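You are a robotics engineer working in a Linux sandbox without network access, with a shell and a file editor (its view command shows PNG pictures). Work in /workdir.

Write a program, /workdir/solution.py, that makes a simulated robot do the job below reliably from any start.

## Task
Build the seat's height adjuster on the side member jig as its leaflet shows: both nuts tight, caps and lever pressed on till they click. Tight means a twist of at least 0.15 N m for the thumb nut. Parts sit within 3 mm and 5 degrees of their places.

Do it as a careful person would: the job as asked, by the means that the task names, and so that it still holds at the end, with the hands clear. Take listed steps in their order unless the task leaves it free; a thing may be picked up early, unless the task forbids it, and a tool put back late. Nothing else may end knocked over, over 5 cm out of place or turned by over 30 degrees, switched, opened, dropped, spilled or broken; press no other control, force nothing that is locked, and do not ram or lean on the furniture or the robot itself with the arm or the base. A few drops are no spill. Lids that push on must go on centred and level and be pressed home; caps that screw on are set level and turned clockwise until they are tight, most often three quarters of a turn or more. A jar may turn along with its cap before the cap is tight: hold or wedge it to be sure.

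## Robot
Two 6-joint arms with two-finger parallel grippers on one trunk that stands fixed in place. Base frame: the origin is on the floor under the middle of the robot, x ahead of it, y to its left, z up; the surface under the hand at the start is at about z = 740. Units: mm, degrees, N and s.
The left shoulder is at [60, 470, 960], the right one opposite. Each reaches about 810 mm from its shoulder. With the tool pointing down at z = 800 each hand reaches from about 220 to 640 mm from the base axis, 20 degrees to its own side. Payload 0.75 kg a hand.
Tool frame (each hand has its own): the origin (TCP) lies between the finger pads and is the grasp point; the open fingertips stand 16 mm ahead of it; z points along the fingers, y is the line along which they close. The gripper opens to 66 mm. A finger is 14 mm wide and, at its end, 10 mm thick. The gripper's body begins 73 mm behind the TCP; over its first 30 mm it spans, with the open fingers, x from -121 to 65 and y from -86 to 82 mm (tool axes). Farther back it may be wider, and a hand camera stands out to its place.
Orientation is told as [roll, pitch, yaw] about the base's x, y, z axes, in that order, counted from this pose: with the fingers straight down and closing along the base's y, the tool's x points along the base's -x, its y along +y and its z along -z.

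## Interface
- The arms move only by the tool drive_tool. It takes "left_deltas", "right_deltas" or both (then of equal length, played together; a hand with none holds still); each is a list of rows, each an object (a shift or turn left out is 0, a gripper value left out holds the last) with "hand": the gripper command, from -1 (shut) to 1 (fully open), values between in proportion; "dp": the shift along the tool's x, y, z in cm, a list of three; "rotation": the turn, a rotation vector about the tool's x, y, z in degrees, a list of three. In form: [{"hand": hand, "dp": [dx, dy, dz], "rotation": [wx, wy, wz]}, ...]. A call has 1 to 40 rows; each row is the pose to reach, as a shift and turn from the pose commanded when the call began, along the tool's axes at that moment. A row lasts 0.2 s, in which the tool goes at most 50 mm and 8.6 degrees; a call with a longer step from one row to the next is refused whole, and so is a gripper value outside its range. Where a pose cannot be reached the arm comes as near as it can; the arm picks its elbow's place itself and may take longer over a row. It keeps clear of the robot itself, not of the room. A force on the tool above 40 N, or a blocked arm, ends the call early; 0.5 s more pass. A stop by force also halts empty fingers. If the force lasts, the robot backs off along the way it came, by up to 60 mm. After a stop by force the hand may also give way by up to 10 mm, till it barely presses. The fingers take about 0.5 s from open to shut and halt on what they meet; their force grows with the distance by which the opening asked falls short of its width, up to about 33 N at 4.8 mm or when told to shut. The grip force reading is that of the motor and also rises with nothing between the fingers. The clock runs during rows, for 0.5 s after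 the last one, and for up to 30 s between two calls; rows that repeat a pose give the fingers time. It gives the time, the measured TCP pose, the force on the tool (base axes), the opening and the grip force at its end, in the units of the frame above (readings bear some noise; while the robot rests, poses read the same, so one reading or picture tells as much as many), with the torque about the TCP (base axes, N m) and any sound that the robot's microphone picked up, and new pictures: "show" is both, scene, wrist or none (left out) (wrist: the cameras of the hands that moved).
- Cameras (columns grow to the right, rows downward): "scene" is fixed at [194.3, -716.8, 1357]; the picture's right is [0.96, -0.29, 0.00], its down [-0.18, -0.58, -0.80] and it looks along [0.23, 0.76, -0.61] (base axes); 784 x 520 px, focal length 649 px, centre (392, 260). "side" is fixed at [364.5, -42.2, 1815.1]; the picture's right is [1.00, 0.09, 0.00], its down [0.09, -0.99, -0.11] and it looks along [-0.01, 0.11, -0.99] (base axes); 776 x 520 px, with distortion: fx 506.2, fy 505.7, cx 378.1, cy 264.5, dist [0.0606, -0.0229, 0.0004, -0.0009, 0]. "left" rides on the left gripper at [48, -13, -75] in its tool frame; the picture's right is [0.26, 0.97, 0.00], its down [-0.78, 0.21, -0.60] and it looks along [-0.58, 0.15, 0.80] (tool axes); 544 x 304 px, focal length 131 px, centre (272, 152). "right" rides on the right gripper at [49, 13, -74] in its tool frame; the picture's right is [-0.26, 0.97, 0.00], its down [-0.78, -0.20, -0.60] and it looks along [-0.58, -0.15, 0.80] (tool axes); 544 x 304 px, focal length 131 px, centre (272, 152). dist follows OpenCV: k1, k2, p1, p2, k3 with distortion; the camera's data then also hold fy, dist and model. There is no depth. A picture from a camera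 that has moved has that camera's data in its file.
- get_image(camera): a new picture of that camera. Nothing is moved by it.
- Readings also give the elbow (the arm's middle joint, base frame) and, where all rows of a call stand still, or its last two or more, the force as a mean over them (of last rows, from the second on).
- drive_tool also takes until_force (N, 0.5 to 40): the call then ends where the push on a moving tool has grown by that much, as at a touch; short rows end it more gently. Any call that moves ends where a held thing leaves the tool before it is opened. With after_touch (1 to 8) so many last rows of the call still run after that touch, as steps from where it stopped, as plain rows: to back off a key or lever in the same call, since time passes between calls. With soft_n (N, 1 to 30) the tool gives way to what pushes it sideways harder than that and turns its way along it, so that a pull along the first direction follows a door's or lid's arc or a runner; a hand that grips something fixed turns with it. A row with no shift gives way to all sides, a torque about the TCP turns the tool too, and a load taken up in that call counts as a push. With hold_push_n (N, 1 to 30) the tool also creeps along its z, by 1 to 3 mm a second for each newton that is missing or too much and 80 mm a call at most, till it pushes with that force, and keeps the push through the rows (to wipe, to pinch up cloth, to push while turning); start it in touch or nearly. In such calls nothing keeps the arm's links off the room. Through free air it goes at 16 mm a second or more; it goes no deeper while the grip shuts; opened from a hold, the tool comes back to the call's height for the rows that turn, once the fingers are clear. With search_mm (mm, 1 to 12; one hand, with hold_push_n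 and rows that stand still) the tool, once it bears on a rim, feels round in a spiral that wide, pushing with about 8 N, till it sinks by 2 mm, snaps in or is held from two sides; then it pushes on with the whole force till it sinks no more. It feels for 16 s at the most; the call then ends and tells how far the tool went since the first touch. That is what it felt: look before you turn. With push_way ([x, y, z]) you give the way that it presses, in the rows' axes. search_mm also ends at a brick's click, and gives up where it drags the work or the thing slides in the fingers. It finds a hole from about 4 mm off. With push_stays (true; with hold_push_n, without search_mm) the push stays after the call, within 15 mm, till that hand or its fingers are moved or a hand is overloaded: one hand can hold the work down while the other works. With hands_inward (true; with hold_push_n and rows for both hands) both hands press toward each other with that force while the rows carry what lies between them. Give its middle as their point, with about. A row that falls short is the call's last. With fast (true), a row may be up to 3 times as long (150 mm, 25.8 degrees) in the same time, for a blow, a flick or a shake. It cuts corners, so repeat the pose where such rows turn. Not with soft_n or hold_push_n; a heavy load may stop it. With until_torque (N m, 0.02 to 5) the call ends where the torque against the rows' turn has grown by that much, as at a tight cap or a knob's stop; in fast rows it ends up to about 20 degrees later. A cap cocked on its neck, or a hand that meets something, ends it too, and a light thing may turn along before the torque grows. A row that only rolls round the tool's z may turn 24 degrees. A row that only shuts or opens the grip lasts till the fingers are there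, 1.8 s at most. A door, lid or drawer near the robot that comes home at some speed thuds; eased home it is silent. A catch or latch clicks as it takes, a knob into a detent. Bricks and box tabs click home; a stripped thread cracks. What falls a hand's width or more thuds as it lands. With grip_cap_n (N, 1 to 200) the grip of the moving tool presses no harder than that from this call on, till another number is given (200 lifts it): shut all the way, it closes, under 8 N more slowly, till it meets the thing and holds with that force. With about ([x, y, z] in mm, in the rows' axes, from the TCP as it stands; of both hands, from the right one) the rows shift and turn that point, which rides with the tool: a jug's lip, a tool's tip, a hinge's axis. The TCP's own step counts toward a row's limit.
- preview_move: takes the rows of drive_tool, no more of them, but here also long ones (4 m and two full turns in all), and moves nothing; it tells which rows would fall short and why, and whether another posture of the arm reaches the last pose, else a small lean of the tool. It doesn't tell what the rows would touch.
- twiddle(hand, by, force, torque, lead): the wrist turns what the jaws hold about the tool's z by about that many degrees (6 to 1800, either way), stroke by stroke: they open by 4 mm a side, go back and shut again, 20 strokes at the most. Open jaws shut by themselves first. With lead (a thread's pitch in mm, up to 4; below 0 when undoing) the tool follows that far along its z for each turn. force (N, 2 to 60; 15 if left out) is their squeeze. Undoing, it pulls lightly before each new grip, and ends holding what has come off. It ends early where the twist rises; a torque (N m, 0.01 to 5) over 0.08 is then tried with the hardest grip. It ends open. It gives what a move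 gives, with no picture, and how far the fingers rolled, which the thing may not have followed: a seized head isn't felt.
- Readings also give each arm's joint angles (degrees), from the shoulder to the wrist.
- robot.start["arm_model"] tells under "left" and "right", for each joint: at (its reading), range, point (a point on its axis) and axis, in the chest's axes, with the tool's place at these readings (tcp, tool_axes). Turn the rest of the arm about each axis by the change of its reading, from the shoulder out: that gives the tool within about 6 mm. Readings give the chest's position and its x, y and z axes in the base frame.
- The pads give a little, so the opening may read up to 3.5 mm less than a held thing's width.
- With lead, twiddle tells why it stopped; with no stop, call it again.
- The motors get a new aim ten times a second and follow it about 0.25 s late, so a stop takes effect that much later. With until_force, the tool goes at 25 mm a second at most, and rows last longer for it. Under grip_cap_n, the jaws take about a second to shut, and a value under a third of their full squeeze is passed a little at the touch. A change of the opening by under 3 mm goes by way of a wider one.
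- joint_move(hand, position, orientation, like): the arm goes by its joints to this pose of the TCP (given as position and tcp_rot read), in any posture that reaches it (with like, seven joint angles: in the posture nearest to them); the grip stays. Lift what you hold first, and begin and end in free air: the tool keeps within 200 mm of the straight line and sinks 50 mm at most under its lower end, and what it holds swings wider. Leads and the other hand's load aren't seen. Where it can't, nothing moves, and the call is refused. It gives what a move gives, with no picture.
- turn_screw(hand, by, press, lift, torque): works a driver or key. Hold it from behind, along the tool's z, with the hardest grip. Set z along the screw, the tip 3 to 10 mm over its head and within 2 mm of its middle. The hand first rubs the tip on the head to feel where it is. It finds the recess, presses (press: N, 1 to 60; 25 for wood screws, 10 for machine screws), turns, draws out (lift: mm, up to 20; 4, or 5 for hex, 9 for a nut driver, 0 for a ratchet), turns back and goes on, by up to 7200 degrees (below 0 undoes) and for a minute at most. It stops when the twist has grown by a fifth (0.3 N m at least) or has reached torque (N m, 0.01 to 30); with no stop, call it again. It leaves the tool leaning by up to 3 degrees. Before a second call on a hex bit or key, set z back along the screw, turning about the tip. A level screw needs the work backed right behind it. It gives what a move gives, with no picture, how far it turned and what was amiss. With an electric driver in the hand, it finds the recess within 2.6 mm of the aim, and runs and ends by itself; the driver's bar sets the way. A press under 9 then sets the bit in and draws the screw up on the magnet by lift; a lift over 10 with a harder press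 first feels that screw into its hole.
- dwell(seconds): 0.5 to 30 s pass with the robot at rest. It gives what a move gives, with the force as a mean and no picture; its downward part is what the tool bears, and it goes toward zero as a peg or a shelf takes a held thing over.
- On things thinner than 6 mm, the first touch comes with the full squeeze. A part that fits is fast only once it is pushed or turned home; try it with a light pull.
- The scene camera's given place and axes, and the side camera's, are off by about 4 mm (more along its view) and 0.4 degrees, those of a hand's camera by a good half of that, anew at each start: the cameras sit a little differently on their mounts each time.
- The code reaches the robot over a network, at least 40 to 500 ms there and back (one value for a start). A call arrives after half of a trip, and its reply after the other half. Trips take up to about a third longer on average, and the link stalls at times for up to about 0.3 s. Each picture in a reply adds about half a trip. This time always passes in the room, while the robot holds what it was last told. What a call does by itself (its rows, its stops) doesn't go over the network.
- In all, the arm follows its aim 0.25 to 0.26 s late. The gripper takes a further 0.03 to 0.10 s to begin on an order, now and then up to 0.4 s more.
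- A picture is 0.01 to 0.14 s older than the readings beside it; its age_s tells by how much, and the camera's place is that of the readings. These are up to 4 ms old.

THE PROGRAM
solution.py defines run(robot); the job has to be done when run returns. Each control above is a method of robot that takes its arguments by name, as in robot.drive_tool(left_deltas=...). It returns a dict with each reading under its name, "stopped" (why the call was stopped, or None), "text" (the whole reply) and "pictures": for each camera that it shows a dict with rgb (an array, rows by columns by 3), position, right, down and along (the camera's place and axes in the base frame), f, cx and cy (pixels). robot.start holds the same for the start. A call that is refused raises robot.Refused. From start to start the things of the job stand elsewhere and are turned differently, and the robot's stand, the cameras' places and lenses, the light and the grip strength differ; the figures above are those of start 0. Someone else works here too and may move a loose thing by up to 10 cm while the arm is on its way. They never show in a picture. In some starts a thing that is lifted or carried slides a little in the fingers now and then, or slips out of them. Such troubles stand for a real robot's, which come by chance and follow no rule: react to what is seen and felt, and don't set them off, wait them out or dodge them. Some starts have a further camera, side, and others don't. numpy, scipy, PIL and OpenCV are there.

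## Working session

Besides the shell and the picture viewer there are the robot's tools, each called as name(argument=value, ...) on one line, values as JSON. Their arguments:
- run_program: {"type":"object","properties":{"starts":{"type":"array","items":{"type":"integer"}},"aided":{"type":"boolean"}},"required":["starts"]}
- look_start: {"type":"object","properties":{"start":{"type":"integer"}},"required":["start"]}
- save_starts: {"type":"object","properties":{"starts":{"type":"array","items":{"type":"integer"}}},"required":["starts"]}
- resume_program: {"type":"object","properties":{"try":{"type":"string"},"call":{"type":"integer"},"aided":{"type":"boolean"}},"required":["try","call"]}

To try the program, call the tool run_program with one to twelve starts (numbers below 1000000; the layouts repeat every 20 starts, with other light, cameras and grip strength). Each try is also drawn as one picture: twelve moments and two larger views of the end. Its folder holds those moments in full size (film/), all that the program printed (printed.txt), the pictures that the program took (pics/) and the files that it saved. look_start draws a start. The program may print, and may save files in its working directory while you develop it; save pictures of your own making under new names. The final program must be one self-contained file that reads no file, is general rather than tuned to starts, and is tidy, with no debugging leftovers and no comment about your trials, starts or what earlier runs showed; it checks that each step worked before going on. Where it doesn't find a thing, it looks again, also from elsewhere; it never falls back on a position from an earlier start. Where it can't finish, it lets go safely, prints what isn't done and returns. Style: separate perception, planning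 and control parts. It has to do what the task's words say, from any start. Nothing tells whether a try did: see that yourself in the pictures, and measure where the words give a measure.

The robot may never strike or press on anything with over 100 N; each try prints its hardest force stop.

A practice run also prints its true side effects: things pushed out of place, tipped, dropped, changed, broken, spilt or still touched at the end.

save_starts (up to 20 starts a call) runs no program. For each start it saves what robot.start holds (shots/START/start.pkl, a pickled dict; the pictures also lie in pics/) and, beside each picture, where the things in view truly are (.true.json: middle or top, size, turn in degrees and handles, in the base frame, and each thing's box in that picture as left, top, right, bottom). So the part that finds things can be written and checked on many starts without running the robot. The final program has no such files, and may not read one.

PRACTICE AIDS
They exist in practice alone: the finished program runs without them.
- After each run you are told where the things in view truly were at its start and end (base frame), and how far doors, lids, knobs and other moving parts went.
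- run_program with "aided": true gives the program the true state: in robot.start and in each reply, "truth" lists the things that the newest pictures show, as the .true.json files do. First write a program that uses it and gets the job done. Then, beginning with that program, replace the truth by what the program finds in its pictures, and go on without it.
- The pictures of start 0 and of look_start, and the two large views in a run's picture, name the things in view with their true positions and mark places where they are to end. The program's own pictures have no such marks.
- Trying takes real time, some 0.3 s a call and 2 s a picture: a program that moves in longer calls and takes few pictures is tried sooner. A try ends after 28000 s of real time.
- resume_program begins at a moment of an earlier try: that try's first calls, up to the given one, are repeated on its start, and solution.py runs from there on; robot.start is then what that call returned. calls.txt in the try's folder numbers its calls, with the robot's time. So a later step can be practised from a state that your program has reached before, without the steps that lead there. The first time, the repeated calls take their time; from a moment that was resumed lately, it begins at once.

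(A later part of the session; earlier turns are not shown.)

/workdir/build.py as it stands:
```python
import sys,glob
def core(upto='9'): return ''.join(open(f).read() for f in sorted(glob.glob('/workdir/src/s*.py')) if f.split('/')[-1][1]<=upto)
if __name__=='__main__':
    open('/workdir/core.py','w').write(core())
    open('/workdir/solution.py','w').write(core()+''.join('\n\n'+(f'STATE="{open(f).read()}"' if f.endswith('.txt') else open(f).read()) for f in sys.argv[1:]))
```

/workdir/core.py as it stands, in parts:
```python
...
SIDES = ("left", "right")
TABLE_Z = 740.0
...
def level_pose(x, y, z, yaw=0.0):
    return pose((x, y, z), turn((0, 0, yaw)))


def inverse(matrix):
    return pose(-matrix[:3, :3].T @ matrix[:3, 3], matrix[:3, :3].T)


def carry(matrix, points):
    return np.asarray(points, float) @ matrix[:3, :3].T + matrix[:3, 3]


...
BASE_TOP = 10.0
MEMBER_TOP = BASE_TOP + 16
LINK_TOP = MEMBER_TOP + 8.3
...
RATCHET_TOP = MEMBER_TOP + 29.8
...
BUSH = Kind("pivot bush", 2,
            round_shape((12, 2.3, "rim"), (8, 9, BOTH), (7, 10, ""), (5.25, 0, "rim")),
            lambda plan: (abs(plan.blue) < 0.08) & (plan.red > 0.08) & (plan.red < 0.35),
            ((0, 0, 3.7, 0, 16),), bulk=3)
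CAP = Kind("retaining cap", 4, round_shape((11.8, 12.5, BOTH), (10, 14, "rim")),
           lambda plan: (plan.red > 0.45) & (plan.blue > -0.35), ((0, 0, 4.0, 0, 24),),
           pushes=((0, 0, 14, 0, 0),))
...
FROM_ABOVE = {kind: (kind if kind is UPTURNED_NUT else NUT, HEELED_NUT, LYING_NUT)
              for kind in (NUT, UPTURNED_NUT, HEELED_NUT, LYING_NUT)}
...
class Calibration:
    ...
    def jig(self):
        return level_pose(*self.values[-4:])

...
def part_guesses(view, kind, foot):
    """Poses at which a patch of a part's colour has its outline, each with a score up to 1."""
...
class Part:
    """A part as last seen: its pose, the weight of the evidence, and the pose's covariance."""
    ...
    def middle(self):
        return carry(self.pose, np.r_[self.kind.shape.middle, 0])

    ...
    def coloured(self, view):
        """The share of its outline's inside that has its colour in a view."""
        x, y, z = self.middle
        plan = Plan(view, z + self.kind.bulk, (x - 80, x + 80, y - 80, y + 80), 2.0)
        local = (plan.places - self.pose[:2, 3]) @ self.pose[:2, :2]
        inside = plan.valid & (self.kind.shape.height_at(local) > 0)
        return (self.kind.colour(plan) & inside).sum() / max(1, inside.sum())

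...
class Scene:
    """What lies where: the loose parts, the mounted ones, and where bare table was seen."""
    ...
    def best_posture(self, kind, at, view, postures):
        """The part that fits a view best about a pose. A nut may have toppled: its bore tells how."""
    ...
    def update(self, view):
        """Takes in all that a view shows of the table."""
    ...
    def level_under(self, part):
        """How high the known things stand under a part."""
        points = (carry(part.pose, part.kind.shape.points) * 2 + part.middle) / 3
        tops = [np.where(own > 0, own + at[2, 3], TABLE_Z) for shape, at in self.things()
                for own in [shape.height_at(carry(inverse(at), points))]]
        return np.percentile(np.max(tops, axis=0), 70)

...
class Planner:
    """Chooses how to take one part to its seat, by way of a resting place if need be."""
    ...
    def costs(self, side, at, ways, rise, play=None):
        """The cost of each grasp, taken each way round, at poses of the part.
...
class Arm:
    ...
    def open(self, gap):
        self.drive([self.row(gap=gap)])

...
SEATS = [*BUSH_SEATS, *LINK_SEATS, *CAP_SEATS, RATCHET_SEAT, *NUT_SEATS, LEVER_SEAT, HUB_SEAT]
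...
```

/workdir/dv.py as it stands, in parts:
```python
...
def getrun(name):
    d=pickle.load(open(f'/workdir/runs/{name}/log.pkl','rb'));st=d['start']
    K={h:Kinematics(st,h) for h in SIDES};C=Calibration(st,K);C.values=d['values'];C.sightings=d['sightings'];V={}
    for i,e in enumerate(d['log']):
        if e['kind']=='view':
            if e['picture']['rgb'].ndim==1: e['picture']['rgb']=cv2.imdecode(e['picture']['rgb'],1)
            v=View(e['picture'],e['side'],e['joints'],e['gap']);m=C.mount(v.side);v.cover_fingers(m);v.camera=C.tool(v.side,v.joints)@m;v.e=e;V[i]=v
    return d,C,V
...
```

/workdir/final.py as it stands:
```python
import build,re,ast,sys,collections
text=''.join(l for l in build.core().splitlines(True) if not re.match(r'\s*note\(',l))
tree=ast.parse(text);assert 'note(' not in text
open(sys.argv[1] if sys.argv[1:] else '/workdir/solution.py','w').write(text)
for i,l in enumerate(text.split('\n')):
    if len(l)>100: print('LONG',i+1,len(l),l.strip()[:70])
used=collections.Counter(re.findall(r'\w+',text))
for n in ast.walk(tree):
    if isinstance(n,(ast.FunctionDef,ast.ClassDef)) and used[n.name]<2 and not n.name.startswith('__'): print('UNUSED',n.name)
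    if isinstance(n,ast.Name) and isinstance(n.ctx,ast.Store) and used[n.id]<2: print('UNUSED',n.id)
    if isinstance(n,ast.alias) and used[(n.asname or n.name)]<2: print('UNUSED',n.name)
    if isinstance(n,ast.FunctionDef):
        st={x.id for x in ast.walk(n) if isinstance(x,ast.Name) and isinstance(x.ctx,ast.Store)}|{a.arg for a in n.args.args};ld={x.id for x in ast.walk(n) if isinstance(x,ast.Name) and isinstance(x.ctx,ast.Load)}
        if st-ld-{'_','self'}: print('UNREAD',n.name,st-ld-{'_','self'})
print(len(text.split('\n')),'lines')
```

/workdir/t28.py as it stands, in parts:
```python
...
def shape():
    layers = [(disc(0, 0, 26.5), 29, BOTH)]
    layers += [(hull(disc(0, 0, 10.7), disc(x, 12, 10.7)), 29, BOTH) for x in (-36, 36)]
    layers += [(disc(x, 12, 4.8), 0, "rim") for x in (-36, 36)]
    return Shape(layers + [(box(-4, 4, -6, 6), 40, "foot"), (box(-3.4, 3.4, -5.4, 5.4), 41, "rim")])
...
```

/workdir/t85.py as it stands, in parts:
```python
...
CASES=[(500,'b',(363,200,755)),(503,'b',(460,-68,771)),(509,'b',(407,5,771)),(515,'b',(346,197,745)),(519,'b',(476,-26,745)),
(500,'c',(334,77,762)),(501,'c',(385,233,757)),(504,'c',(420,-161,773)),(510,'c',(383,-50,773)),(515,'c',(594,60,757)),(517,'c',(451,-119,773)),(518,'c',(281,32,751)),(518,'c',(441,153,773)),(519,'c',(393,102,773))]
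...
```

```bash
cd /workdir && python3 final.py | tail -3; cat t85.py; cat t58.py; for s in 503 509 519; do echo == $s; grep -v '  track\|route\|jig \|sight' runs/042_start$s/notes.txt | head -60 | cut -c1-200; done
```

```text
LONG 2237 101 LEVER_SEAT = Seat(LEVER, "lever", level_pose(*SHAFT, MEMBER_TOP + 30, 
UNUSED run
2343 lines
from dv import *
CASES=[(500,'b',(363,200,755)),(503,'b',(460,-68,771)),(509,'b',(407,5,771)),(515,'b',(346,197,745)),(519,'b',(476,-26,745)),
(500,'c',(334,77,762)),(501,'c',(385,233,757)),(504,'c',(420,-161,773)),(510,'c',(383,-50,773)),(515,'c',(594,60,757)),(517,'c',(451,-119,773)),(518,'c',(281,32,751)),(518,'c',(441,153,773)),(519,'c',(393,102,773))]
if __name__=='__main__':
  rows=[]
  for s,k,p in CASES:
    d,C,V=getrun(f'042_start{s}');p=np.array(p,float)
    notes=open(f'runs/042_start{s}/notes.txt').read().split('\n')
    drops=[int(l.split()[0]) for l in notes if ' DROP ' in l and ('bush' in l)==(k=='b')] or [0]
    vs=[(np.linalg.norm(v.camera[:3,3]-p),i) for i,v in V.items() if i>drops[-1] and v.shows(carry(inverse(v.camera),p[None]))[0]]
    pick=[i for _,i in sorted(vs)[:3]];ims=[]
    for i in pick:
        v=V[i];u=v.pixels(carry(inverse(v.camera),p[None]))[0];r=131*30/carry(inverse(v.camera),p)[2]
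        im=cv2.resize(cv2.getRectSubPix(draw(v,[],1,gamma=.8),(int(2*r),int(2*r)),tuple(u)),(140,140),interpolation=cv2.INTER_CUBIC);cv2.putText(im,f'{s}:{i}',(2,12),0,.45,(0,255,0),1);ims.append(im)
    rows.append(np.hstack(ims+[np.zeros((140,140,3),np.uint8)]*(3-len(ims))))
  rows+=[0*rows[0]]*(-len(rows)%3)
  cv2.imwrite('v/a.png',np.vstack([np.hstack(rows[i:i+3]) for i in range(0,len(rows),3)]))
from dv import *
import base64,zlib
ALL=KINDS+(LYING_NUT,UPTURNED_NUT,HEELED_NUT)
def load(run,ck):
    st=pickle.loads(zlib.decompress(base64.b64decode(open(f'runs/{run}/ck_{ck}.txt').read())));s0=st['start'];s0['pictures']=st['pictures']
    K={h:Kinematics(s0,h) for h in SIDES};C=Calibration(s0,K);C.values,C.covariance=st['values'],st['cov'];S=Scene(C)
    S.loose,S.mounted=[[Part(ALL[k],*r) for k,*r in st[n]] for n in('loose','mounted')]
    S.table,S.pad=[np.unpackbits(st[n]).reshape(S.table.shape[0],-1)>0 for n in('table','pad')]
    return S,C
def tl(T): return int(round(np.degrees(np.arccos(-T[2,2]))))
def show(T,marks=()):
    im=cv2.applyColorMap((T.heights*4).clip(0,255).astype(np.uint8),cv2.COLORMAP_JET);im=cv2.resize(im,None,fx=3,fy=3,interpolation=cv2.INTER_NEAREST)
    for p in marks: cv2.circle(im,tuple((((p[:2]-T.scene.places[0,0])/2+.5)*3).astype(int).tolist()),1,(255,255,255),-1)
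    return im[::-1]
if __name__=='__main__':
    S,C=load(sys.argv[1],2);p=S.loose_of(TOOTHED_LINK)[0];P=Planner(S,p);goal=C.jig@LINK_SEATS[0].pose
    print(C.values[:6]/DEG,C.values[14:20]/DEG,p.pose[:3,3],C.jig[:3,3])
    for sl in(np.eye(4),)+p.kind.slides:
        r=p.pose@sl;T=Planner(S,p,p.kind.tugs)
        print(P.terrain.leaves_room(p.kind.shape,r),'tug',T.level_leg(p.pose,r,15).cost,'free',T.costs('left',r,T.spins,15).min(),'bar',P.costs('left',r,P.ways,15,15).min(),'free',P.costs('left',r,P.ways,15).min(),'lift',P.lifting(r,goal,22.7).cost)
    cv2.imwrite('v/a.png',show(P.terrain,carry(p.pose,p.kind.shape.points))[400:1200])
== 503
4    drift 0.48
6    drift 0.16
8    drift 0.84
10    drift 0.75
12    drift 0.4
13 calibrated left 525 0.95 0.89 0.95 0.94 0.9 0.95
14    drift 0.2
16    drift 0.36
18    drift 0.27
20    drift 0.5
23    drift 0.75
25    drift 0.44
27    drift 0.7
29    drift 0.56
31    drift 0.45
32 calibrated right 672 0.97 0.97 0.97 0.98 0.96 0.96
33    drift 0.81
35    drift 0.2
37    drift 0.29
39    drift 0.3
40 bush on the rear pivot right cost 6.81 tilt 30.0 False [295.94 160.38 740.05] w 16.0 False 
41    drift 1.2
42    drift 1.22
43    drift 1.22
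44    drift 1.17
47    drift 0.88
50    approach 0 [ 1.38 -1.12 -0.26] 1.78
52    approach 1 [-0.64  1.34 -0.24] 1.48
52 bush at [ 0.64 -1.34  4.74]
53 half shut [ 1.02 -1.74  4.58] 20.8
54 flange [ 1.62 -0.49  2.89] 20.8 [ -8.1 -15.4   4.5]
55    drift 1.29
56    drift 1.19
57    drift 1.09
58    drift 1.23
60 TROUBLE the pivot bush is not where it was 145.7
64    drift 0.49
65 bush on the rear pivot right cost 7.18 tilt 30.0 False [298.7  162.9  740.02] w 16.0 False 
67    drift 1.97
68    drift 1.14
69    drift 0.93
71    drift 2.27
72    drift 1.15
73    drift 1.16
74    drift 1.37
78    approach 0 [1.75 2.24 3.62] 2.84
80    approach 1 [-1.02 -0.28 -1.99] 1.05
82    approach 2 [ 1.05 -0.16  0.17] 1.06
82 bush at [-1.05  0.16  4.33]
83 half shut [-1.43 -1.97 -0.04] 25.1
84 flange [-0.83 -1.61 -1.81] 20.4 [ -6.6 -12.5   3.6]
85    drift 1.07
86    drift 1.07
87    drift 1.07
88    drift 1.07
91 DROP pivot bush 36 44 [ 35.4  -68.7   61.74]
92 TROUBLE dropped on purpose 219.1
95    drift 0.61
96 SEATED bush on the rear pivot True 0.59 [-0.32  0.15  7.46] 0.47 227.7
97    drift 0.73
== 509
4    drift 0.17
6    drift 0.63
8    drift 0.88
10    drift 0.47
12    drift 0.39
13 calibrated left 234 0.83 0.82 0.94 0.9 0.94 0.87
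14    drift 0.55
16    drift 0.31
18    drift 0.19
20    drift 0.78
23    drift 0.46
25    drift 0.13
27    drift 0.67
29    drift 0.45
31    drift 0.84
32 calibrated right 699 0.97 0.97 0.99 0.98 0.96 0.96
33    drift 0.49
35    drift 0.21
37    drift 0.3
39    drift 0.32
40 bush on the rear pivot right cost 0.69 tilt 8.0 False [ 247.8  -256.26  739.96] w 16.0 False 
41    drift 0.18
43    drift 0.13
46    approach 0 [ 0.14 -0.62  0.48] 0.64
46 bush at [-0.14  0.62  4.02]
47 half shut [-0.68  0.18  3.61] 21.1
48 flange [-1.09 -0.79 -0.56] 21.1 [0.2 1.  3.6]
49    drift 0.11
51 DROP pivot bush 3 19 [-101.28 -115.05   50.3 ]
52 TROUBLE dropped on purpose 128.2
55    drift 0.42
56 SEATED bush on the rear pivot True 0.6 [-0.21 -0.66  6.97] 0.52 133.6
57    drift 0.16
58 SEATED bush on the rear pivot True 0.48 [ 0.06 -0.44 -0.55] 0.91 136.3
59    drift 0.51
60 bush on the rear pivot right cost 0.69 tilt 8.0 False [ 247.77 -257.75  739.98] w 16.0 False 
61    drift 0.35
63    drift 0.23
66    approach 0 [-0.38 -0.11 -0.29] 0.4
66 bush at [0.38 0.11 4.79]
67 half shut [0.59 1.93 4.15] 20.9
68 flange [ 0.39  1.96 -0.83] 20.9 [-3.4 -2.1  5.4]
69    drift 0.39
72    drift 0.26
73 miss [-2.2   0.32 28.51  0.4   0.95 -0.  ] held [ 1.5   0.25 20.15]
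75    approach 0 [ 0.72 -0.29 -0.47] 0.77
77    approach 1 [ 0.26  0.01 -0.1 ] 0.26
77 entry [-0.26 -0.01 22.6 ]
78 in [-0.26 -0.09 13.39] [1.9 1.4 3.6]
79 down [-0.7  -0.05  0.09] [ 2.2  2.1 10. ] False
81    drift 0.54
82 SEATED bush on the rear pivot False 0.93 [-0.48  0.05  0.03] 0.16 173.9
82 bush on the front pivot left cost 1.45 tilt 15.0 False [421.38  59.92 740.04] w 16.0 False 
84    drift 0.67
86    drift 0.88
89    approach 0 [-0.01 -0.17 -0.11] 0.17
89 bush at [0.01 0.17 4.61]
90 half shut [-0.03 -0.25  4.49] 21.1
91 flange [-0.01  0.34 -0.94] 21.1 [-6.2  5.4  3.3]
92    drift 0.86
== 519
4    drift 0.73
6    drift 0.33
8    drift 0.4
10    drift 0.96
12    drift 1.12
13    drift 1.13
14    drift 1.1
15    drift 0.84
16 calibrated left 343 0.76 0.77 0.82 0.94 0.92 0.86
17    drift 0.51
19    drift 0.2
21    drift 0.42
23    drift 0.38
26    drift 0.36
28    drift 0.26
30    drift 1.09
31    drift 1.17
32    drift 0.93
34    drift 0.72
36    drift 0.92
37 calibrated right 573 0.96 0.94 0.86 0.92 0.96 0.97
38    drift 0.13
40    drift 0.12
42    drift 0.2
44    drift 0.17
45 bush on the rear pivot left cost 6.98 tilt 30.0 False [438.62 278.8  740.1 ] w 16.0 False 
47    drift 1.44
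48    drift 1.45
49    drift 1.45
50    drift 1.5
53    drift 1.54
54    drift 1.46
55    drift 1.52
56    drift 1.45
60    approach 0 [ 1.19 -0.16  0.56] 1.2
60 bush at [-1.19  0.16  3.94]
61 half shut [-0.88  0.98  2.96] 21.1
62 flange [-1.95  1.5  -1.43] 21.1 [-4.9  3.4  3.4]
63    drift 1.44
64    drift 1.44
65    drift 1.54
66    drift 1.54
69 DROP pivot bush 34 45 [ 72.28 -38.51  76.55]
70 TROUBLE dropped on purpose 177.3
73    drift 0.41
74 SEATED bush on the rear pivot True 0.48 [1.34 0.14 1.76] 0.31 183.7
75    drift 0.39
76 SEATED bush on the rear pivot True 0.52 [1.45 0.8  0.54] 1.21 185.9
78    drift 0.49
79 bush on the rear pivot left cost 7.04 tilt 30.0 False [428.59 135.66 740.05] w 16.0 False 
81    drift 1.68
82    drift 1.62
83    drift 1.93
84    drift 1.88
87    drift 1.82
88    drift 1.71
89    drift 1.74
90    drift 1.61
94    approach 0 [ 0.01 -0.87  0.17] 0.87
94 bush at [-0.01  0.87  4.33]
```

```bash
cd /workdir && for s in 503 509 519 515 518 500; do echo == $s; grep 'TROUBLE\|DROP\|cost\|GAVE\|SEATED' runs/042_start$s/notes.txt | grep -v 'cap on\|retaining' | cut -c1-170; done; cat dv.py; cat src/s2_vision.py
```

```text
== 503
40 bush on the rear pivot right cost 6.81 tilt 30.0 False [295.94 160.38 740.05] w 16.0 False 
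60 TROUBLE the pivot bush is not where it was 145.7
65 bush on the rear pivot right cost 7.18 tilt 30.0 False [298.7  162.9  740.02] w 16.0 False 
91 DROP pivot bush 36 44 [ 35.4  -68.7   61.74]
92 TROUBLE dropped on purpose 219.1
96 SEATED bush on the rear pivot True 0.59 [-0.32  0.15  7.46] 0.47 227.7
98 SEATED bush on the rear pivot True 0.37 [-0.81 -0.13 -1.39] 0.82 230.6
102 bush on the rear pivot left cost 10.44 tilt 40.0 False [534.65 306.67 740.05] w 16.0 False 
133 SEATED bush on the rear pivot False 0.94 [0.59 0.17 0.63] 0.65 303.4
133 TROUBLE no grasp takes the bush on the front pivot to its place 303.4
138 TROUBLE no grasp takes the bush on the front pivot to its place 318.0
144 TROUBLE no grasp takes the bush on the front pivot to its place 332.4
148 TROUBLE no grasp takes the bush on the front pivot to its place 341.9
150 GAVE UP the bush on the front pivot was given up
163 TROUBLE dropped on purpose 378.1
221 TROUBLE dropped on purpose 502.1
272 TROUBLE dropped on purpose 598.4
328 TROUBLE dropped on purpose 718.2
== 509
40 bush on the rear pivot right cost 0.69 tilt 8.0 False [ 247.8  -256.26  739.96] w 16.0 False 
51 DROP pivot bush 3 19 [-101.28 -115.05   50.3 ]
52 TROUBLE dropped on purpose 128.2
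56 SEATED bush on the rear pivot True 0.6 [-0.21 -0.66  6.97] 0.52 133.6
58 SEATED bush on the rear pivot True 0.48 [ 0.06 -0.44 -0.55] 0.91 136.3
60 bush on the rear pivot right cost 0.69 tilt 8.0 False [ 247.77 -257.75  739.98] w 16.0 False 
82 SEATED bush on the rear pivot False 0.93 [-0.48  0.05  0.03] 0.16 173.9
82 bush on the front pivot left cost 1.45 tilt 15.0 False [421.38  59.92 740.04] w 16.0 False 
94 DROP pivot bush 9 12 [ 26.86 118.13  51.12]
95 TROUBLE dropped on purpose 199.3
99 SEATED bush on the front pivot True 0.37 [ 1.06 -0.27  1.27] 1.28 204.8
101 SEATED bush on the front pivot True 0.41 [ 0.2  -0.71  6.58] 0.55 207.4
112 TROUBLE no grasp takes the bush on the front pivot to its place 240.2
116 SEATED bush on the front pivot True 0.67 [ 1.23 -1.28  4.71] 1.81 250.1
118 SEATED bush on the front pivot True 0.57 [-0.77  0.09  2.37] 0.38 252.9
126 bush on the front pivot left cost 3.5 tilt 18.0 False [418.44  17.88 740.  ] w 16.0 False 
132 TROUBLE the pivot bush is not where it was 294.4
136 SEATED bush on the front pivot True 0.47 [ 0.94  0.3  11.04] 1.51 302.9
138 SEATED bush on the front pivot True 0.39 [-0.96 -1.8   5.73] 0.78 305.6
144 TROUBLE no grasp takes the bush on the front pivot to its place 323.4
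148 SEATED bush on the front pivot True 0.41 [-0.32  0.59 -0.68] 0.36 334.6
150 SEATED bush on the front pivot True 0.32 [-0.71 -0.05 -1.14] 0.59 337.2
150 GAVE UP the bush on the front pivot was given up
163 TROUBLE dropped on purpose 365.9
205 TROUBLE dropped on purpose 439.5
244 TROUBLE dropped on purpose 505.9
294 TROUBLE dropped on purpose 603.5
== 519
45 bush on the rear pivot left cost 6.98 tilt 30.0 False [438.62 278.8  740.1 ] w 16.0 False 
69 DROP pivot bush 34 45 [ 72.28 -38.51  76.55]
70 TROUBLE dropped on purpose 177.3
74 SEATED bush on the rear pivot True 0.48 [1.34 0.14 1.76] 0.31 183.7
76 SEATED bush on the rear pivot True 0.52 [1.45 0.8  0.54] 1.21 185.9
79 bush on the rear pivot left cost 7.04 tilt 30.0 False [428.59 135.66 740.05] w 16.0 False 
116 SEATED bush on the rear pivot False 0.86 [-0.23 -0.52  0.72] 1.34 266.6
116 bush on the front pivot right cost 4.27 tilt 24.0 False [505.52 -45.04 739.99] w 16.0 False 
119 TROUBLE the pivot bush is not where it was 277.8
121 bush on the front pivot right cost 6.38 tilt 24.0 False [508.93 -36.06 740.1 ] w 16.0 False 
133 TROUBLE the fingers missed the pivot bush 302.6
135 bush on the front pivot right cost 6.33 tilt 24.0 False [508.37 -37.35 740.53] w 16.0 False 
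137 TROUBLE the pivot bush is not where it was 309.9
139 TROUBLE no grasp takes the bush on the front pivot to its place 315.7
141 GAVE UP the bush on the front pivot was given up
167 TROUBLE dropped on purpose 376.9
235 TROUBLE dropped on purpose 504.6
299 TROUBLE dropped on purpose 628.4
== 515
41 bush on the rear pivot left cost 6.25 tilt 30.0 False [317.35 111.27 739.97] w 16.0 False 
53 DROP pivot bush 26 36 [ 15.98 -63.74  67.36]
54 TROUBLE dropped on purpose 135.9
58 SEATED bush on the rear pivot True 0.52 [0.77 1.2  7.38] 0.62 141.8
60 SEATED bush on the rear pivot True 0.51 [ 0.97 -0.19  2.42] 1.19 143.8
72 bush on the rear pivot right cost 1.02 tilt 9.0 False [419.98 -26.01 766.08] w 16.0 False 
110 SEATED bush on the rear pivot False 0.73 [-0.6  -1.08  0.47] 0.17 235.0
110 bush on the front pivot left cost 0.37 tilt 0.0 False [320.3  168.87 740.14] w 16.0 False 
122 DROP pivot bush 8 17 [-11.21 128.64  47.64]
123 TROUBLE dropped on purpose 258.2
127 SEATED bush on the front pivot True 0.49 [0.64 1.77 6.28] 0.63 262.6
129 SEATED bush on the front pivot True 0.32 [-0.11  0.23 -0.53] 0.63 264.9
139 bush on the front pivot left cost 5.31 tilt 30.0 False [444.86 -71.7  774.23] w 16.0 False 
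148 TROUBLE the fingers missed the pivot bush 312.7
150 bush on the front pivot left cost 5.66 tilt 30.0 False [445.62 -72.67 772.48] w 16.0 False 
161 TROUBLE the fingers missed the pivot bush 333.7
163 bush on the front pivot left cost 6.09 tilt 24.0 False [446.64 -73.72 771.  ] w 16.0 False 
175 TROUBLE the fingers missed the pivot bush 355.6
177 GAVE UP the bush on the front pivot was given up
197 TROUBLE dropped on purpose 401.0
== 518
41 bush on the rear pivot left cost 5.74 tilt 30.0 False [475.48 232.39 740.07] w 16.0 False 
65 DROP pivot bush 29 38 [ 32.62 -64.78  60.07]
66 TROUBLE dropped on purpose 152.5
70 SEATED bush on the rear pivot True 0.58 [-1.75 -1.29  2.13] 0.39 159.1
72 SEATED bush on the rear pivot True 0.59 [1.29 0.87 6.56] 0.44 161.0
83 bush on the rear pivot right cost 2.4 tilt 15.0 False [452.08 -20.71 766.03] w 16.0 False 
105 SEATED bush on the rear pivot False 0.91 [-0.18 -0.38 -0.42] 0.51 224.3
105 bush on the front pivot left cost 0.37 tilt 0.0 False [473.19 288.43 740.02] w 16.0 False 
117 DROP pivot bush 12 15 [ 28.45 115.57  53.56]
118 TROUBLE dropped on purpose 248.1
122 SEATED bush on the front pivot True 0.49 [-0.53  0.14  8.  ] 0.72 252.8
124 SEATED bush on the front pivot True 0.25 [-0.85 -0.89 -0.22] 0.6 255.2
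134 bush on the front pivot left cost 5.3 tilt 30.0 False [441.56 -73.1  774.21] w 16.0 False 
144 TROUBLE the fingers missed the pivot bush 303.0
146 bush on the front pivot left cost 5.61 tilt 30.0 False [441.73 -73.89 772.75] w 16.0 False 
156 TROUBLE the fingers missed the pivot bush 320.8
158 bush on the front pivot left cost 6.06 tilt 24.0 False [442.64 -74.51 770.79] w 16.0 False 
174 TROUBLE the left arm was stopped: stopped in row 5 (left hand): the held thing left the tool; the commanded pose is now the measured one 346.9
179 SEATED bush on the front pivot True 0.47 [-0.28 -0.02  7.78] 0.96 353.9
181 SEATED bush on the front pivot True 0.23 [-0.53 -0.45 -1.4 ] 0.38 356.2
181 GAVE UP the bush on the front pivot was given up
206 TROUBLE dropped on purpose 398.4
321 TROUBLE dropped on purpose 666.5
== 500
49 bush on the rear pivot left cost 1.96 tilt 15.0 False [357.48 301.68 740.06] w 16.0 False 
73 DROP pivot bush 14 38 [ 8.21 97.54 59.58]
74 TROUBLE dropped on purpose 177.9
78 SEATED bush on the rear pivot True 0.45 [ 0.21  0.56 12.65] 1.79 184.3
80 SEATED bush on the rear pivot True 0.38 [ 0.52  0.7  -0.76] 0.93 187.0
108 bush on the rear pivot left cost 2.04 tilt 15.0 False [300.66 290.01 740.07] w 16.0 False 
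146 SEATED bush on the rear pivot False 0.9 [-0.09 -0.44  0.77] 1.37 343.4
146 TROUBLE no grasp takes the bush on the front pivot to its place 343.4
154 TROUBLE no grasp takes the bush on the front pivot to its place 365.3
162 TROUBLE no grasp takes the bush on the front pivot to its place 387.8
170 TROUBLE no grasp takes the bush on the front pivot to its place 410.3
172 GAVE UP the bush on the front pivot was given up
194 TROUBLE dropped on purpose 461.6
252 TROUBLE dropped on purpose 573.4
302 TROUBLE dropped on purpose 664.1
# offline helpers
import build,pickle,sys
if open('/workdir/core.py').read()!=build.core(): open('/workdir/core.py','w').write(build.core())
from core import *
from mont import mont
np.set_printoptions(precision=2,suppress=True,linewidth=200)
def shot(s): return pickle.load(open(f'/workdir/shots/{s}/start.pkl','rb'))
def mkview(rep,h,K): return View(rep['pictures'][h],h,K[h].joints(read_pose(rep,h)),rep[h+'_finger_gap'])
def draw(v,items=(),s=3,crop=None,cover=False,gamma=1):
    im=(255*(v.rgb[:,:,::-1]/255.)**gamma).astype(np.uint8)
    if cover: im=im.copy(); im[v.covered>0,0]=150
    im=cv2.resize(im,None,fx=s,fy=s,interpolation=cv2.INTER_CUBIC)
    for i,(sh,at,*o) in enumerate(items):
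        P=carry(at,sh.points[v.visible(sh,at,*o)])
        for u in v.pixels(P): cv2.circle(im,tuple(np.round(((u+.5)*s-.5)*16).astype(int).tolist()),14,[(0,255,255),(255,0,255),(255,255,0)][i%3],-1,cv2.LINE_AA,4)
    return im if crop is None else im[int(max(0,crop[1])*s):int(crop[3]*s),int(max(0,crop[0])*s):int(crop[2]*s)]
def getrun(name):
    d=pickle.load(open(f'/workdir/runs/{name}/log.pkl','rb'));st=d['start']
    K={h:Kinematics(st,h) for h in SIDES};C=Calibration(st,K);C.values=d['values'];C.sightings=d['sightings'];V={}
    for i,e in enumerate(d['log']):
        if e['kind']=='view':
            if e['picture']['rgb'].ndim==1: e['picture']['rgb']=cv2.imdecode(e['picture']['rgb'],1)
            v=View(e['picture'],e['side'],e['joints'],e['gap']);m=C.mount(v.side);v.cover_fingers(m);v.camera=C.tool(v.side,v.joints)@m;v.e=e;V[i]=v
    return d,C,V
def around(v,p,r=60,s=4,items=(),gamma=.8):
    u=v.pixels(carry(inverse(v.camera),np.array([p],float)))[0];return draw(v,items,s,(u[0]-r,u[1]-r*.75,u[0]+r,u[1]+r*.75),gamma=gamma)
def refit(C,V,fingers=True):
    C.sightings=[];K=C.kinematics
    for h in SIDES:
        for v in [v for v in V.values() if v.side==h and v.gap>60][:3]:
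            at,cov=C.expect(h);f=v.fit(Fingers(v.gap),at,cov,(8,6,4,3,2,1.5))
            if f.agreement>.85:C.sightings.append((h,None,f.pose,np.linalg.solve(np.eye(6)+f.information@C.wobble(h,f.pose),f.information),f.pull*0))
    fits=[]
    for v in V.values():
        at,cov=C.expect(v.side,v.joints);f=v.fit(JIG,at,C.wobble(v.side,at)*25,(3,2,1.5))
        if f.agreement>.7 and f.seen>60: fits.append((v,f))
    for v,f in fits:
        blur=np.eye(6)+f.information@C.wobble(v.side,f.pose);C.sightings.append((v.side,v.joints,f.pose,np.linalg.solve(blur,f.information),np.linalg.solve(blur,f.pull)))
    for _ in range(4): C.add(v.side,v.joints,Fit(f.pose))
    for v in V.values(): v.camera=C.tool(v.side,v.joints)@C.mount(v.side)
def ortho(v,T,z,x0,x1,y0,y1,res=.2,grid=10):
    x,y=np.meshgrid(np.arange(x0,x1,res),np.arange(y1,y0,-res));u=v.pixels(carry(inverse(v.camera)@T,np.dstack([x,y,0*x+z]))).astype(np.float32)
    im=cv2.remap((255*(v.rgb[:,:,::-1]/255.)**.8).astype(np.uint8),u[...,0],u[...,1],cv2.INTER_CUBIC)
    for a in range(int(np.ceil(x0/grid))*grid,x1,grid):
        for b in range(int(np.ceil(y0/grid))*grid,y1,grid): cv2.circle(im,(int((a-x0)/res),int((y1-b)/res)),2 if a==0 or b==0 else 1,(0,0,255),-1)
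    return im


# ======================================================================================
# Perception: pictures, and fitting shapes to them
# ======================================================================================

@dataclass
class Fit:
    """A shape's pose in a camera's frame, and what the picture's edges say of it."""
    pose: np.ndarray
    seen: int = 0
    agreement: float = 0.0
    information: np.ndarray = field(default_factory=lambda: np.zeros((6, 6)))
    pull: np.ndarray = field(default_factory=lambda: np.zeros(6))


class View:
    """A hand camera's picture, with the joints that were read beside it."""
    EDGE_NOISE = 0.6

    def __init__(self, picture, side, joints, gap):
        self.rgb, self.side, self.joints, self.gap = picture["rgb"], side, joints, gap
        self.focal = picture["f"]
        self.centre = np.array([picture["cx"], picture["cy"]]) - 0.5
        red, green, blue = np.moveaxis(self.rgb.astype(np.float32), 2, 0)
        self.channels = np.dstack([0.3 * red + 0.59 * green + 0.11 * blue,
                                   0.7 * (red - green), 0.5 * (blue - green)])
        self.covered = np.zeros(self.rgb.shape[:2], np.uint8)
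        self.camera = None

    @cached_property
    def colours(self):
        """Logarithms relative to the green table's: shade, and tints toward red and blue."""
        red, green, blue = np.moveaxis(np.log(self.rgb.astype(np.float32) + 4), 2, 0)
        colours = np.dstack([green, red - green, blue - green])
        samples = colours[::3, ::3][(self.covered[::3, ::3] == 0) & (green[::3, ::3] > 4)]
        greenness = -samples[:, 1] - samples[:, 2]
        table = (greenness > 0.18) & (greenness < 0.5) & (samples[:, 1] < 0.08)
        return colours - np.median(samples[table] if table.any() else samples, axis=0)

    @cached_property
    def brass(self):
        """This view with only the outlines of yellow things, without their glints."""
        yellowness = np.clip(-self.colours[..., 2], 0.15, 0.45).astype(np.float32)
        yellowness = cv2.morphologyEx(yellowness, cv2.MORPH_CLOSE, np.ones((3, 3)))
        view = copy(self)
        view.channels = np.dstack([133 * cv2.GaussianBlur(yellowness, (0, 0), 0.7)] * 3)
        return view

    def colours_at(self, pixels):
        return cv2.remap(self.colours, *np.moveaxis(pixels.astype(np.float32), 2, 0), cv2.INTER_LINEAR)

    def pixels(self, points):
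        return self.focal * points[..., :2] / np.maximum(points[..., 2:], 3) + self.centre

    def cover_fingers(self, mount):
        for hull in Fingers(self.gap).hulls:
            corners = np.round(self.pixels(carry(inverse(mount), hull))).astype(np.int32)
            cv2.fillConvexPoly(self.covered, cv2.convexHull(corners), 1)
        self.covered = cv2.dilate(self.covered, np.ones((5, 5)))

    def shows(self, points):
        """Which points of the camera's frame lie in the picture and beside the fingers."""
        size = np.array(self.covered.shape[::-1])
        places = np.round(self.pixels(points)).astype(int)
        inside = (points[..., 2] > 10) & ((places > 2) & (places < size - 3)).all(-1)
        places = places.clip(0, size - 1)
        return inside & (self.covered[places[..., 1], places[..., 0]] == 0)

    def nearest_edges(self, places, normals, reach):
        """The way along each normal to the likeliest edge, and whether there is one."""
        steps = np.arange(-reach - 1, reach + 1.01, 0.5)
        profile = 0
        for aside in (-1, 0, 1):
            line = (places + aside * normals[:, ::-1] * (-1, 1))[:, None]
            line = (line + normals[:, None] * steps[:, None]).astype(np.float32)
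            profile = profile + cv2.remap(self.channels, line[..., 0], line[..., 1],
                                          cv2.INTER_CUBIC, borderMode=cv2.BORDER_REPLICATE) / 3
        slope = np.linalg.norm(profile[:, 2:] - profile[:, :-2], axis=2)
        before, here, after, steps = slope[:, :-2], slope[:, 1:-1], slope[:, 2:], steps[2:-2]
        score = np.minimum(here, 40) ** 0.7 * np.exp(-0.5 * (steps / (0.6 * reach)) ** 2)
        score *= (here >= after) & (here > before) & (here > 4)
        best = (np.arange(len(places)), score.argmax(1))
        bend = np.minimum(before[best] - 2 * here[best] + after[best], -1e-6)
        return steps[best[1]] + 0.25 * (before[best] - after[best]) / bend, score[best] > 0

    def visible(self, shape, at, others=()):
        if isinstance(shape, Fingers):
            return np.ones(len(shape.points), bool)
        keep = self.shows(points := carry(at, shape.points))
        for other, other_at in [(shape, at), *others]:
            back = inverse(other_at)
            keep[keep] = ~other.hides(carry(back, points[keep]), back[:3, 3])
        return keep

    def fit(self, shape, expected, covariance, reaches=(4, 3, 2, 1.5), others=(), first=None):
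        """Moves a shape from its expected pose onto the edges; others may hide it."""
        at, prior = expected if first is None else first, np.linalg.inv(covariance)
        for reach in reaches:
            keep = self.visible(shape, at, others)
            if keep.sum() < 8:
                return Fit(expected)
            points = shape.points[keep]
            places = self.pixels(carry(at, points))
            ways = unit(self.pixels(carry(at, points + 0.1 * shape.directions[keep])) - places)
            normals = ways[:, ::-1] * (1, -1)
            distances, found = self.nearest_edges(places, normals, reach)
            goals = (places * normals).sum(1) + distances
            for softness in (0.6, 0.35, 0.25, 0.25):
                seen = carry(at, points)
                flat = seen[:, :2] / seen[:, 2:]
                misses = goals - ((self.focal * flat + self.centre) * normals).sum(1)
                slopes = np.c_[normals, -(flat * normals).sum(1)] * self.focal / seen[:, 2:]
                slopes = slopes @ at[:3, :3]
                slopes = np.c_[slopes, np.cross(points, slopes)]
                weights = found / (self.EDGE_NOISE * (1 + (misses / (softness * reach)) ** 2)) ** 2
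                information = slopes.T @ (slopes * weights[:, None])
                pull = slopes.T @ (weights * misses)
                step = np.linalg.solve(information + prior,
                                       pull - prior @ twist_between(expected, at))
                at = twisted(at, step)
        agreement = (found & (abs(misses) < 0.7)).mean()
        return Fit(at, len(points), agreement, information, pull - information @ step)


class Calibration:
    """How the arms and their cameras truly stand, and where the jig is, from all views so far.

    For each arm: six joint offsets, the sag of shoulder and elbow, and the twist of the camera
    on its mount. For the jig: x, y, z and yaw.
    """
    ARM_SPREAD = np.r_[np.full(6, 2 * DEG), 0.5 * DEG, 0.5 * DEG, [2.0] * 3, [0.25 * DEG] * 3]
    JIG_SPREAD = np.array([200, 200, 0.3, 10 * DEG])
    UNMODELLED = spread(0.25, 0.07)

    def __init__(self, start, kinematics):
        self.kinematics = kinematics
        self.usual = np.r_[np.zeros(28), 390, 0, TABLE_Z, 0]
        self.prior = np.diag(np.r_[self.ARM_SPREAD, self.ARM_SPREAD, self.JIG_SPREAD] ** -2.0)
        self.values, self.covariance = self.usual.copy(), np.linalg.inv(self.prior)
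        self.sightings, self.mounts = [], {}
        for side in SIDES:
            picture = start["pictures"][side]
            axes = np.transpose([picture[name] for name in ("right", "down", "along")])
            axes = Rotation.from_matrix(read_pose(start, side)[:3, :3].T @ axes).as_matrix()
            self.mounts[side] = pose(CAMERA_PLACE[side], axes)

    @staticmethod
    def span(side):
        first = 14 * SIDES.index(side)
        return slice(first, first + 14)

    @property
    def jig(self):
        return level_pose(*self.values[-4:])

    def mount(self, side):
        return twisted(self.mounts[side], self.values[self.span(side)][8:])

    def true_joints(self, side, joints):
        values = self.values[self.span(side)]
        true = joints + values[:6]
        true[..., 1:3] += values[6:8] * self.kinematics[side].leverage(joints)
        return true

    def tool(self, side, joints):
        """Where the tool truly is at these readings."""
        return self.kinematics[side].tool(self.true_joints(side, joints))

    def place_camera(self, view):
        """Gives a view its camera's pose, as far as it is known now."""
        view.camera = self.tool(view.side, view.joints) @ self.mount(view.side)
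        return view.camera

    def readings(self, side, tool):
        """The joint readings at which the tool truly has this pose."""
        wanted = joints = self.kinematics[side].joints(tool)
        for _ in range(2):
            joints = joints + wanted - self.true_joints(side, joints)
        return joints

    def predict(self, side, joints=None):
        """The jig's pose in the camera (without joints: the tool's), and its slopes."""
        mount, slopes = self.mount(side), np.zeros((6, len(self.values)))
        arm, at = slopes[:, self.span(side)], inverse(mount)
        if joints is not None:
            kinematics, jig = self.kinematics[side], self.jig
            tool, twists = kinematics.frames(self.true_joints(side, joints))
            at = inverse(tool @ mount) @ jig
            arm[:, :6] = -adjoint(inverse(jig)) @ twists
            arm[:, 6:8] = arm[:, 1:3] * kinematics.leverage(joints)
            slopes[:3, -4:-1], slopes[5, -1] = jig[:3, :3].T, 1
        arm[:, 8:] = -adjoint(inverse(at))
        return at, slopes

    def wobble(self, side, at):
        """What the model misses in one view, as a covariance of the twist of a thing seen."""
        into = adjoint(inverse(self.mount(side) @ at))
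        return into @ self.UNMODELLED @ into.T

    def expect(self, side, joints=None):
        at, slopes = self.predict(side, joints)
        return at, slopes @ self.covariance @ slopes.T + self.wobble(side, at)

    def add(self, side, joints, fit):
        blur = np.eye(6) + fit.information @ self.wobble(side, fit.pose)
        self.sightings.append((side, joints, fit.pose, np.linalg.solve(blur, fit.information),
                               np.linalg.solve(blur, fit.pull)))
        self.solve()

    def forget(self, side):
        self.sightings = [sighting for sighting in self.sightings if sighting[0] != side]
        self.solve()

    def solve(self):
        for _ in range(3 if len(self.sightings) < 16 else 1):
            information, pull = self.prior.copy(), self.prior @ (self.usual - self.values)
            for side, joints, seen, weight, own_pull in self.sightings:
                at, slopes = self.predict(side, joints)
                miss = twist_between(at, seen)
                trust = 1 / (1 + miss @ weight @ miss / 40) if len(self.sightings) > 16 else 1
                information += trust * slopes.T @ weight @ slopes
                pull += trust * slopes.T @ (weight @ miss + own_pull)
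            self.covariance = np.linalg.inv(information)
            self.values = self.values + self.covariance @ pull
```

```bash
cd /workdir && cat > t86.py <<'E'
from t58 import *
from t85 import CASES
def scene_of(s,run='042'):
    d,C,V=getrun(f'{run}_start{s}');S=Scene(C)
    for i,v in V.items():
        if i<50: S.update(v)
    return d,C,V,S
if __name__=='__main__':
  ims=[]
  for s,k,p in CASES:
    d,C,V,S=scene_of(s);kind=BUSH if k=='b' else CAP
    S.loose=[q for q in S.loose if q.kind is not kind]
    foot=min([740,750,766],key=lambda z:abs(z+kind.shape.top/2-p[2]))
    part=Part(kind,level_pose(p[0],p[1],foot));S.loose.append(part)
    P=Planner(S,part);loc=carry(inverse(C.jig),np.array(p,float))
    print(s,k,loc,'jig',C.jig[:2,3],[ (side,P.costs(side,part.pose,P.ways,15).min().round(1),P.costs(side,part.pose,P.ways,15,15).min().round(1)) for side in SIDES])
E
python3 t86.py; cat runs/042_start503/printed.txt | head; ls runs/042_start503
```

```text
500 b [ -2.35 138.86  15.  ] jig [366.13  61.16] [('left', np.float64(0.2), np.float64(0.2)), ('right', np.float64(inf), np.float64(inf))]
503 b [ 43.19 -28.83  30.99] jig [416.62 -39.47] [('left', np.float64(3.2), np.float64(6.7)), ('right', np.float64(0.4), np.float64(0.4))]
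509 b [ 36.15 143.02  31.05] jig [ 371.61 -138.21] [('left', np.float64(0.5), np.float64(0.5)), ('right', np.float64(0.6), np.float64(0.6))]
bush on the rear pivot: the pivot bush is not where it was
bush on the rear pivot: dropped on purpose
bush on the front pivot: no grasp takes the bush on the front pivot to its place
bush on the front pivot: no grasp takes the bush on the front pivot to its place
bush on the front pivot: no grasp takes the bush on the front pivot to its place
bush on the front pivot: no grasp takes the bush on the front pivot to its place
GAVE UP the bush on the front pivot was given up
cap on the rear pivot: dropped on purpose
cap on the front pivot: the retaining cap is not where it was
cap on the front pivot: dropped on purpose
calls.txt
film
film.png
log.pkl
notes.txt
pics
printed.txt
solution.pyTraceback (most recent call last):
  File "/workdir/t86.py", line 11, in <module>
    d,C,V,S=scene_of(s);kind=BUSH if k=='b' else CAP
            ~~~~~~~~^^^
  File "/workdir/t86.py", line 6, in scene_of
    if i<50: S.update(v)
             ~~~~~~~~^^^
  File "/workdir/core.py", line 1013, in update
    self.review(part, view)
    ~~~~~~~~~~~^^^^^^^^^^^^
  File "/workdir/core.py", line 1003, in review
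    note('   review', part.kind.name, agreement, part.coloured(view))
    ^^^^
NameError: name 'note' is not defined. Did you mean: 'None'?
```

```bash
cd /workdir && cat > t86.py <<'E'
from t58 import *
import core
core.note=lambda *a:None
from t85 import CASES
def scene_of(s,k,run='042'):
    d,C,V=getrun(f'{run}_start{s}');S=Scene(C)
    notes=open(f'runs/{run}_start{s}/notes.txt').read().split('\n')
    first=min(int(l.split()[0]) for l in notes if ' cost ' in l)
    for i,v in V.items():
        if i<first: S.update(v)
    word='bush on' if k=='b' else 'cap on'
    end=[int(l.split()[0]) for l in notes if 'GAVE UP' in l and (('bush' in l)==(k=='b'))][0]
    drop=max(int(l.split()[0]) for l in notes if ' DROP ' in l and int(l.split()[0])<end)
    for seat in SEATS:
        for l in notes:
            if 'SEATED '+seat.name+' False' in l and int(l.split()[0])<end:
                S.mounted.append(Part(seat.kind,C.jig@seat.pose));break
    kind=BUSH if k=='b' else CAP
    S.loose=[q for q in S.loose if q.kind is not kind]
    return C,S,{i:v for i,v in V.items() if drop<i<=end},kind
if __name__=='__main__':
  for s,k,p in CASES:
    C,S,V,kind=scene_of(s,k);p=np.array(p,float)
    print('==',s,k,p,carry(inverse(C.jig),p),len(V),'views',len(S.mounted),'mounted')
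    out=[]
    levels = TABLE_Z + np.array([0, BASE_TOP, MEMBER_TOP, LINK_TOP, RATCHET_TOP])
    for (i,view),foot in product(V.items(),levels):
        for sc,guess in part_guesses(view,kind,foot):
            if np.linalg.norm(guess[:3,3]-view.camera[:3,3])<260 and abs(S.level_under(Part(kind,guess))-foot)<3:
                part=S.best_posture(kind,guess,view,FROM_ABOVE)
                dd=np.linalg.norm(part.middle[:2]-p[:2])
                if part.agreement>.6 or dd<12: out.append((dd>12,-part.agreement,i,foot,sc,part.coloured(view),carry(inverse(C.jig),part.middle)))
    out.sort(key=lambda o:o[:2])
    for far in (False,True):
      for o in [o for o in out if o[0]==far][:5]: print('   ','far ' if o[0] else 'TRUE',o[2],o[3],'agr %.2f score %.2f col %.2f'%(-o[1],o[4],o[5]),o[6])
E
python3 t86.py
```

```text
Still running in the background as job /tmp/bash_jobs.1000/6a6e95e1e0ae (pid 9130).
```

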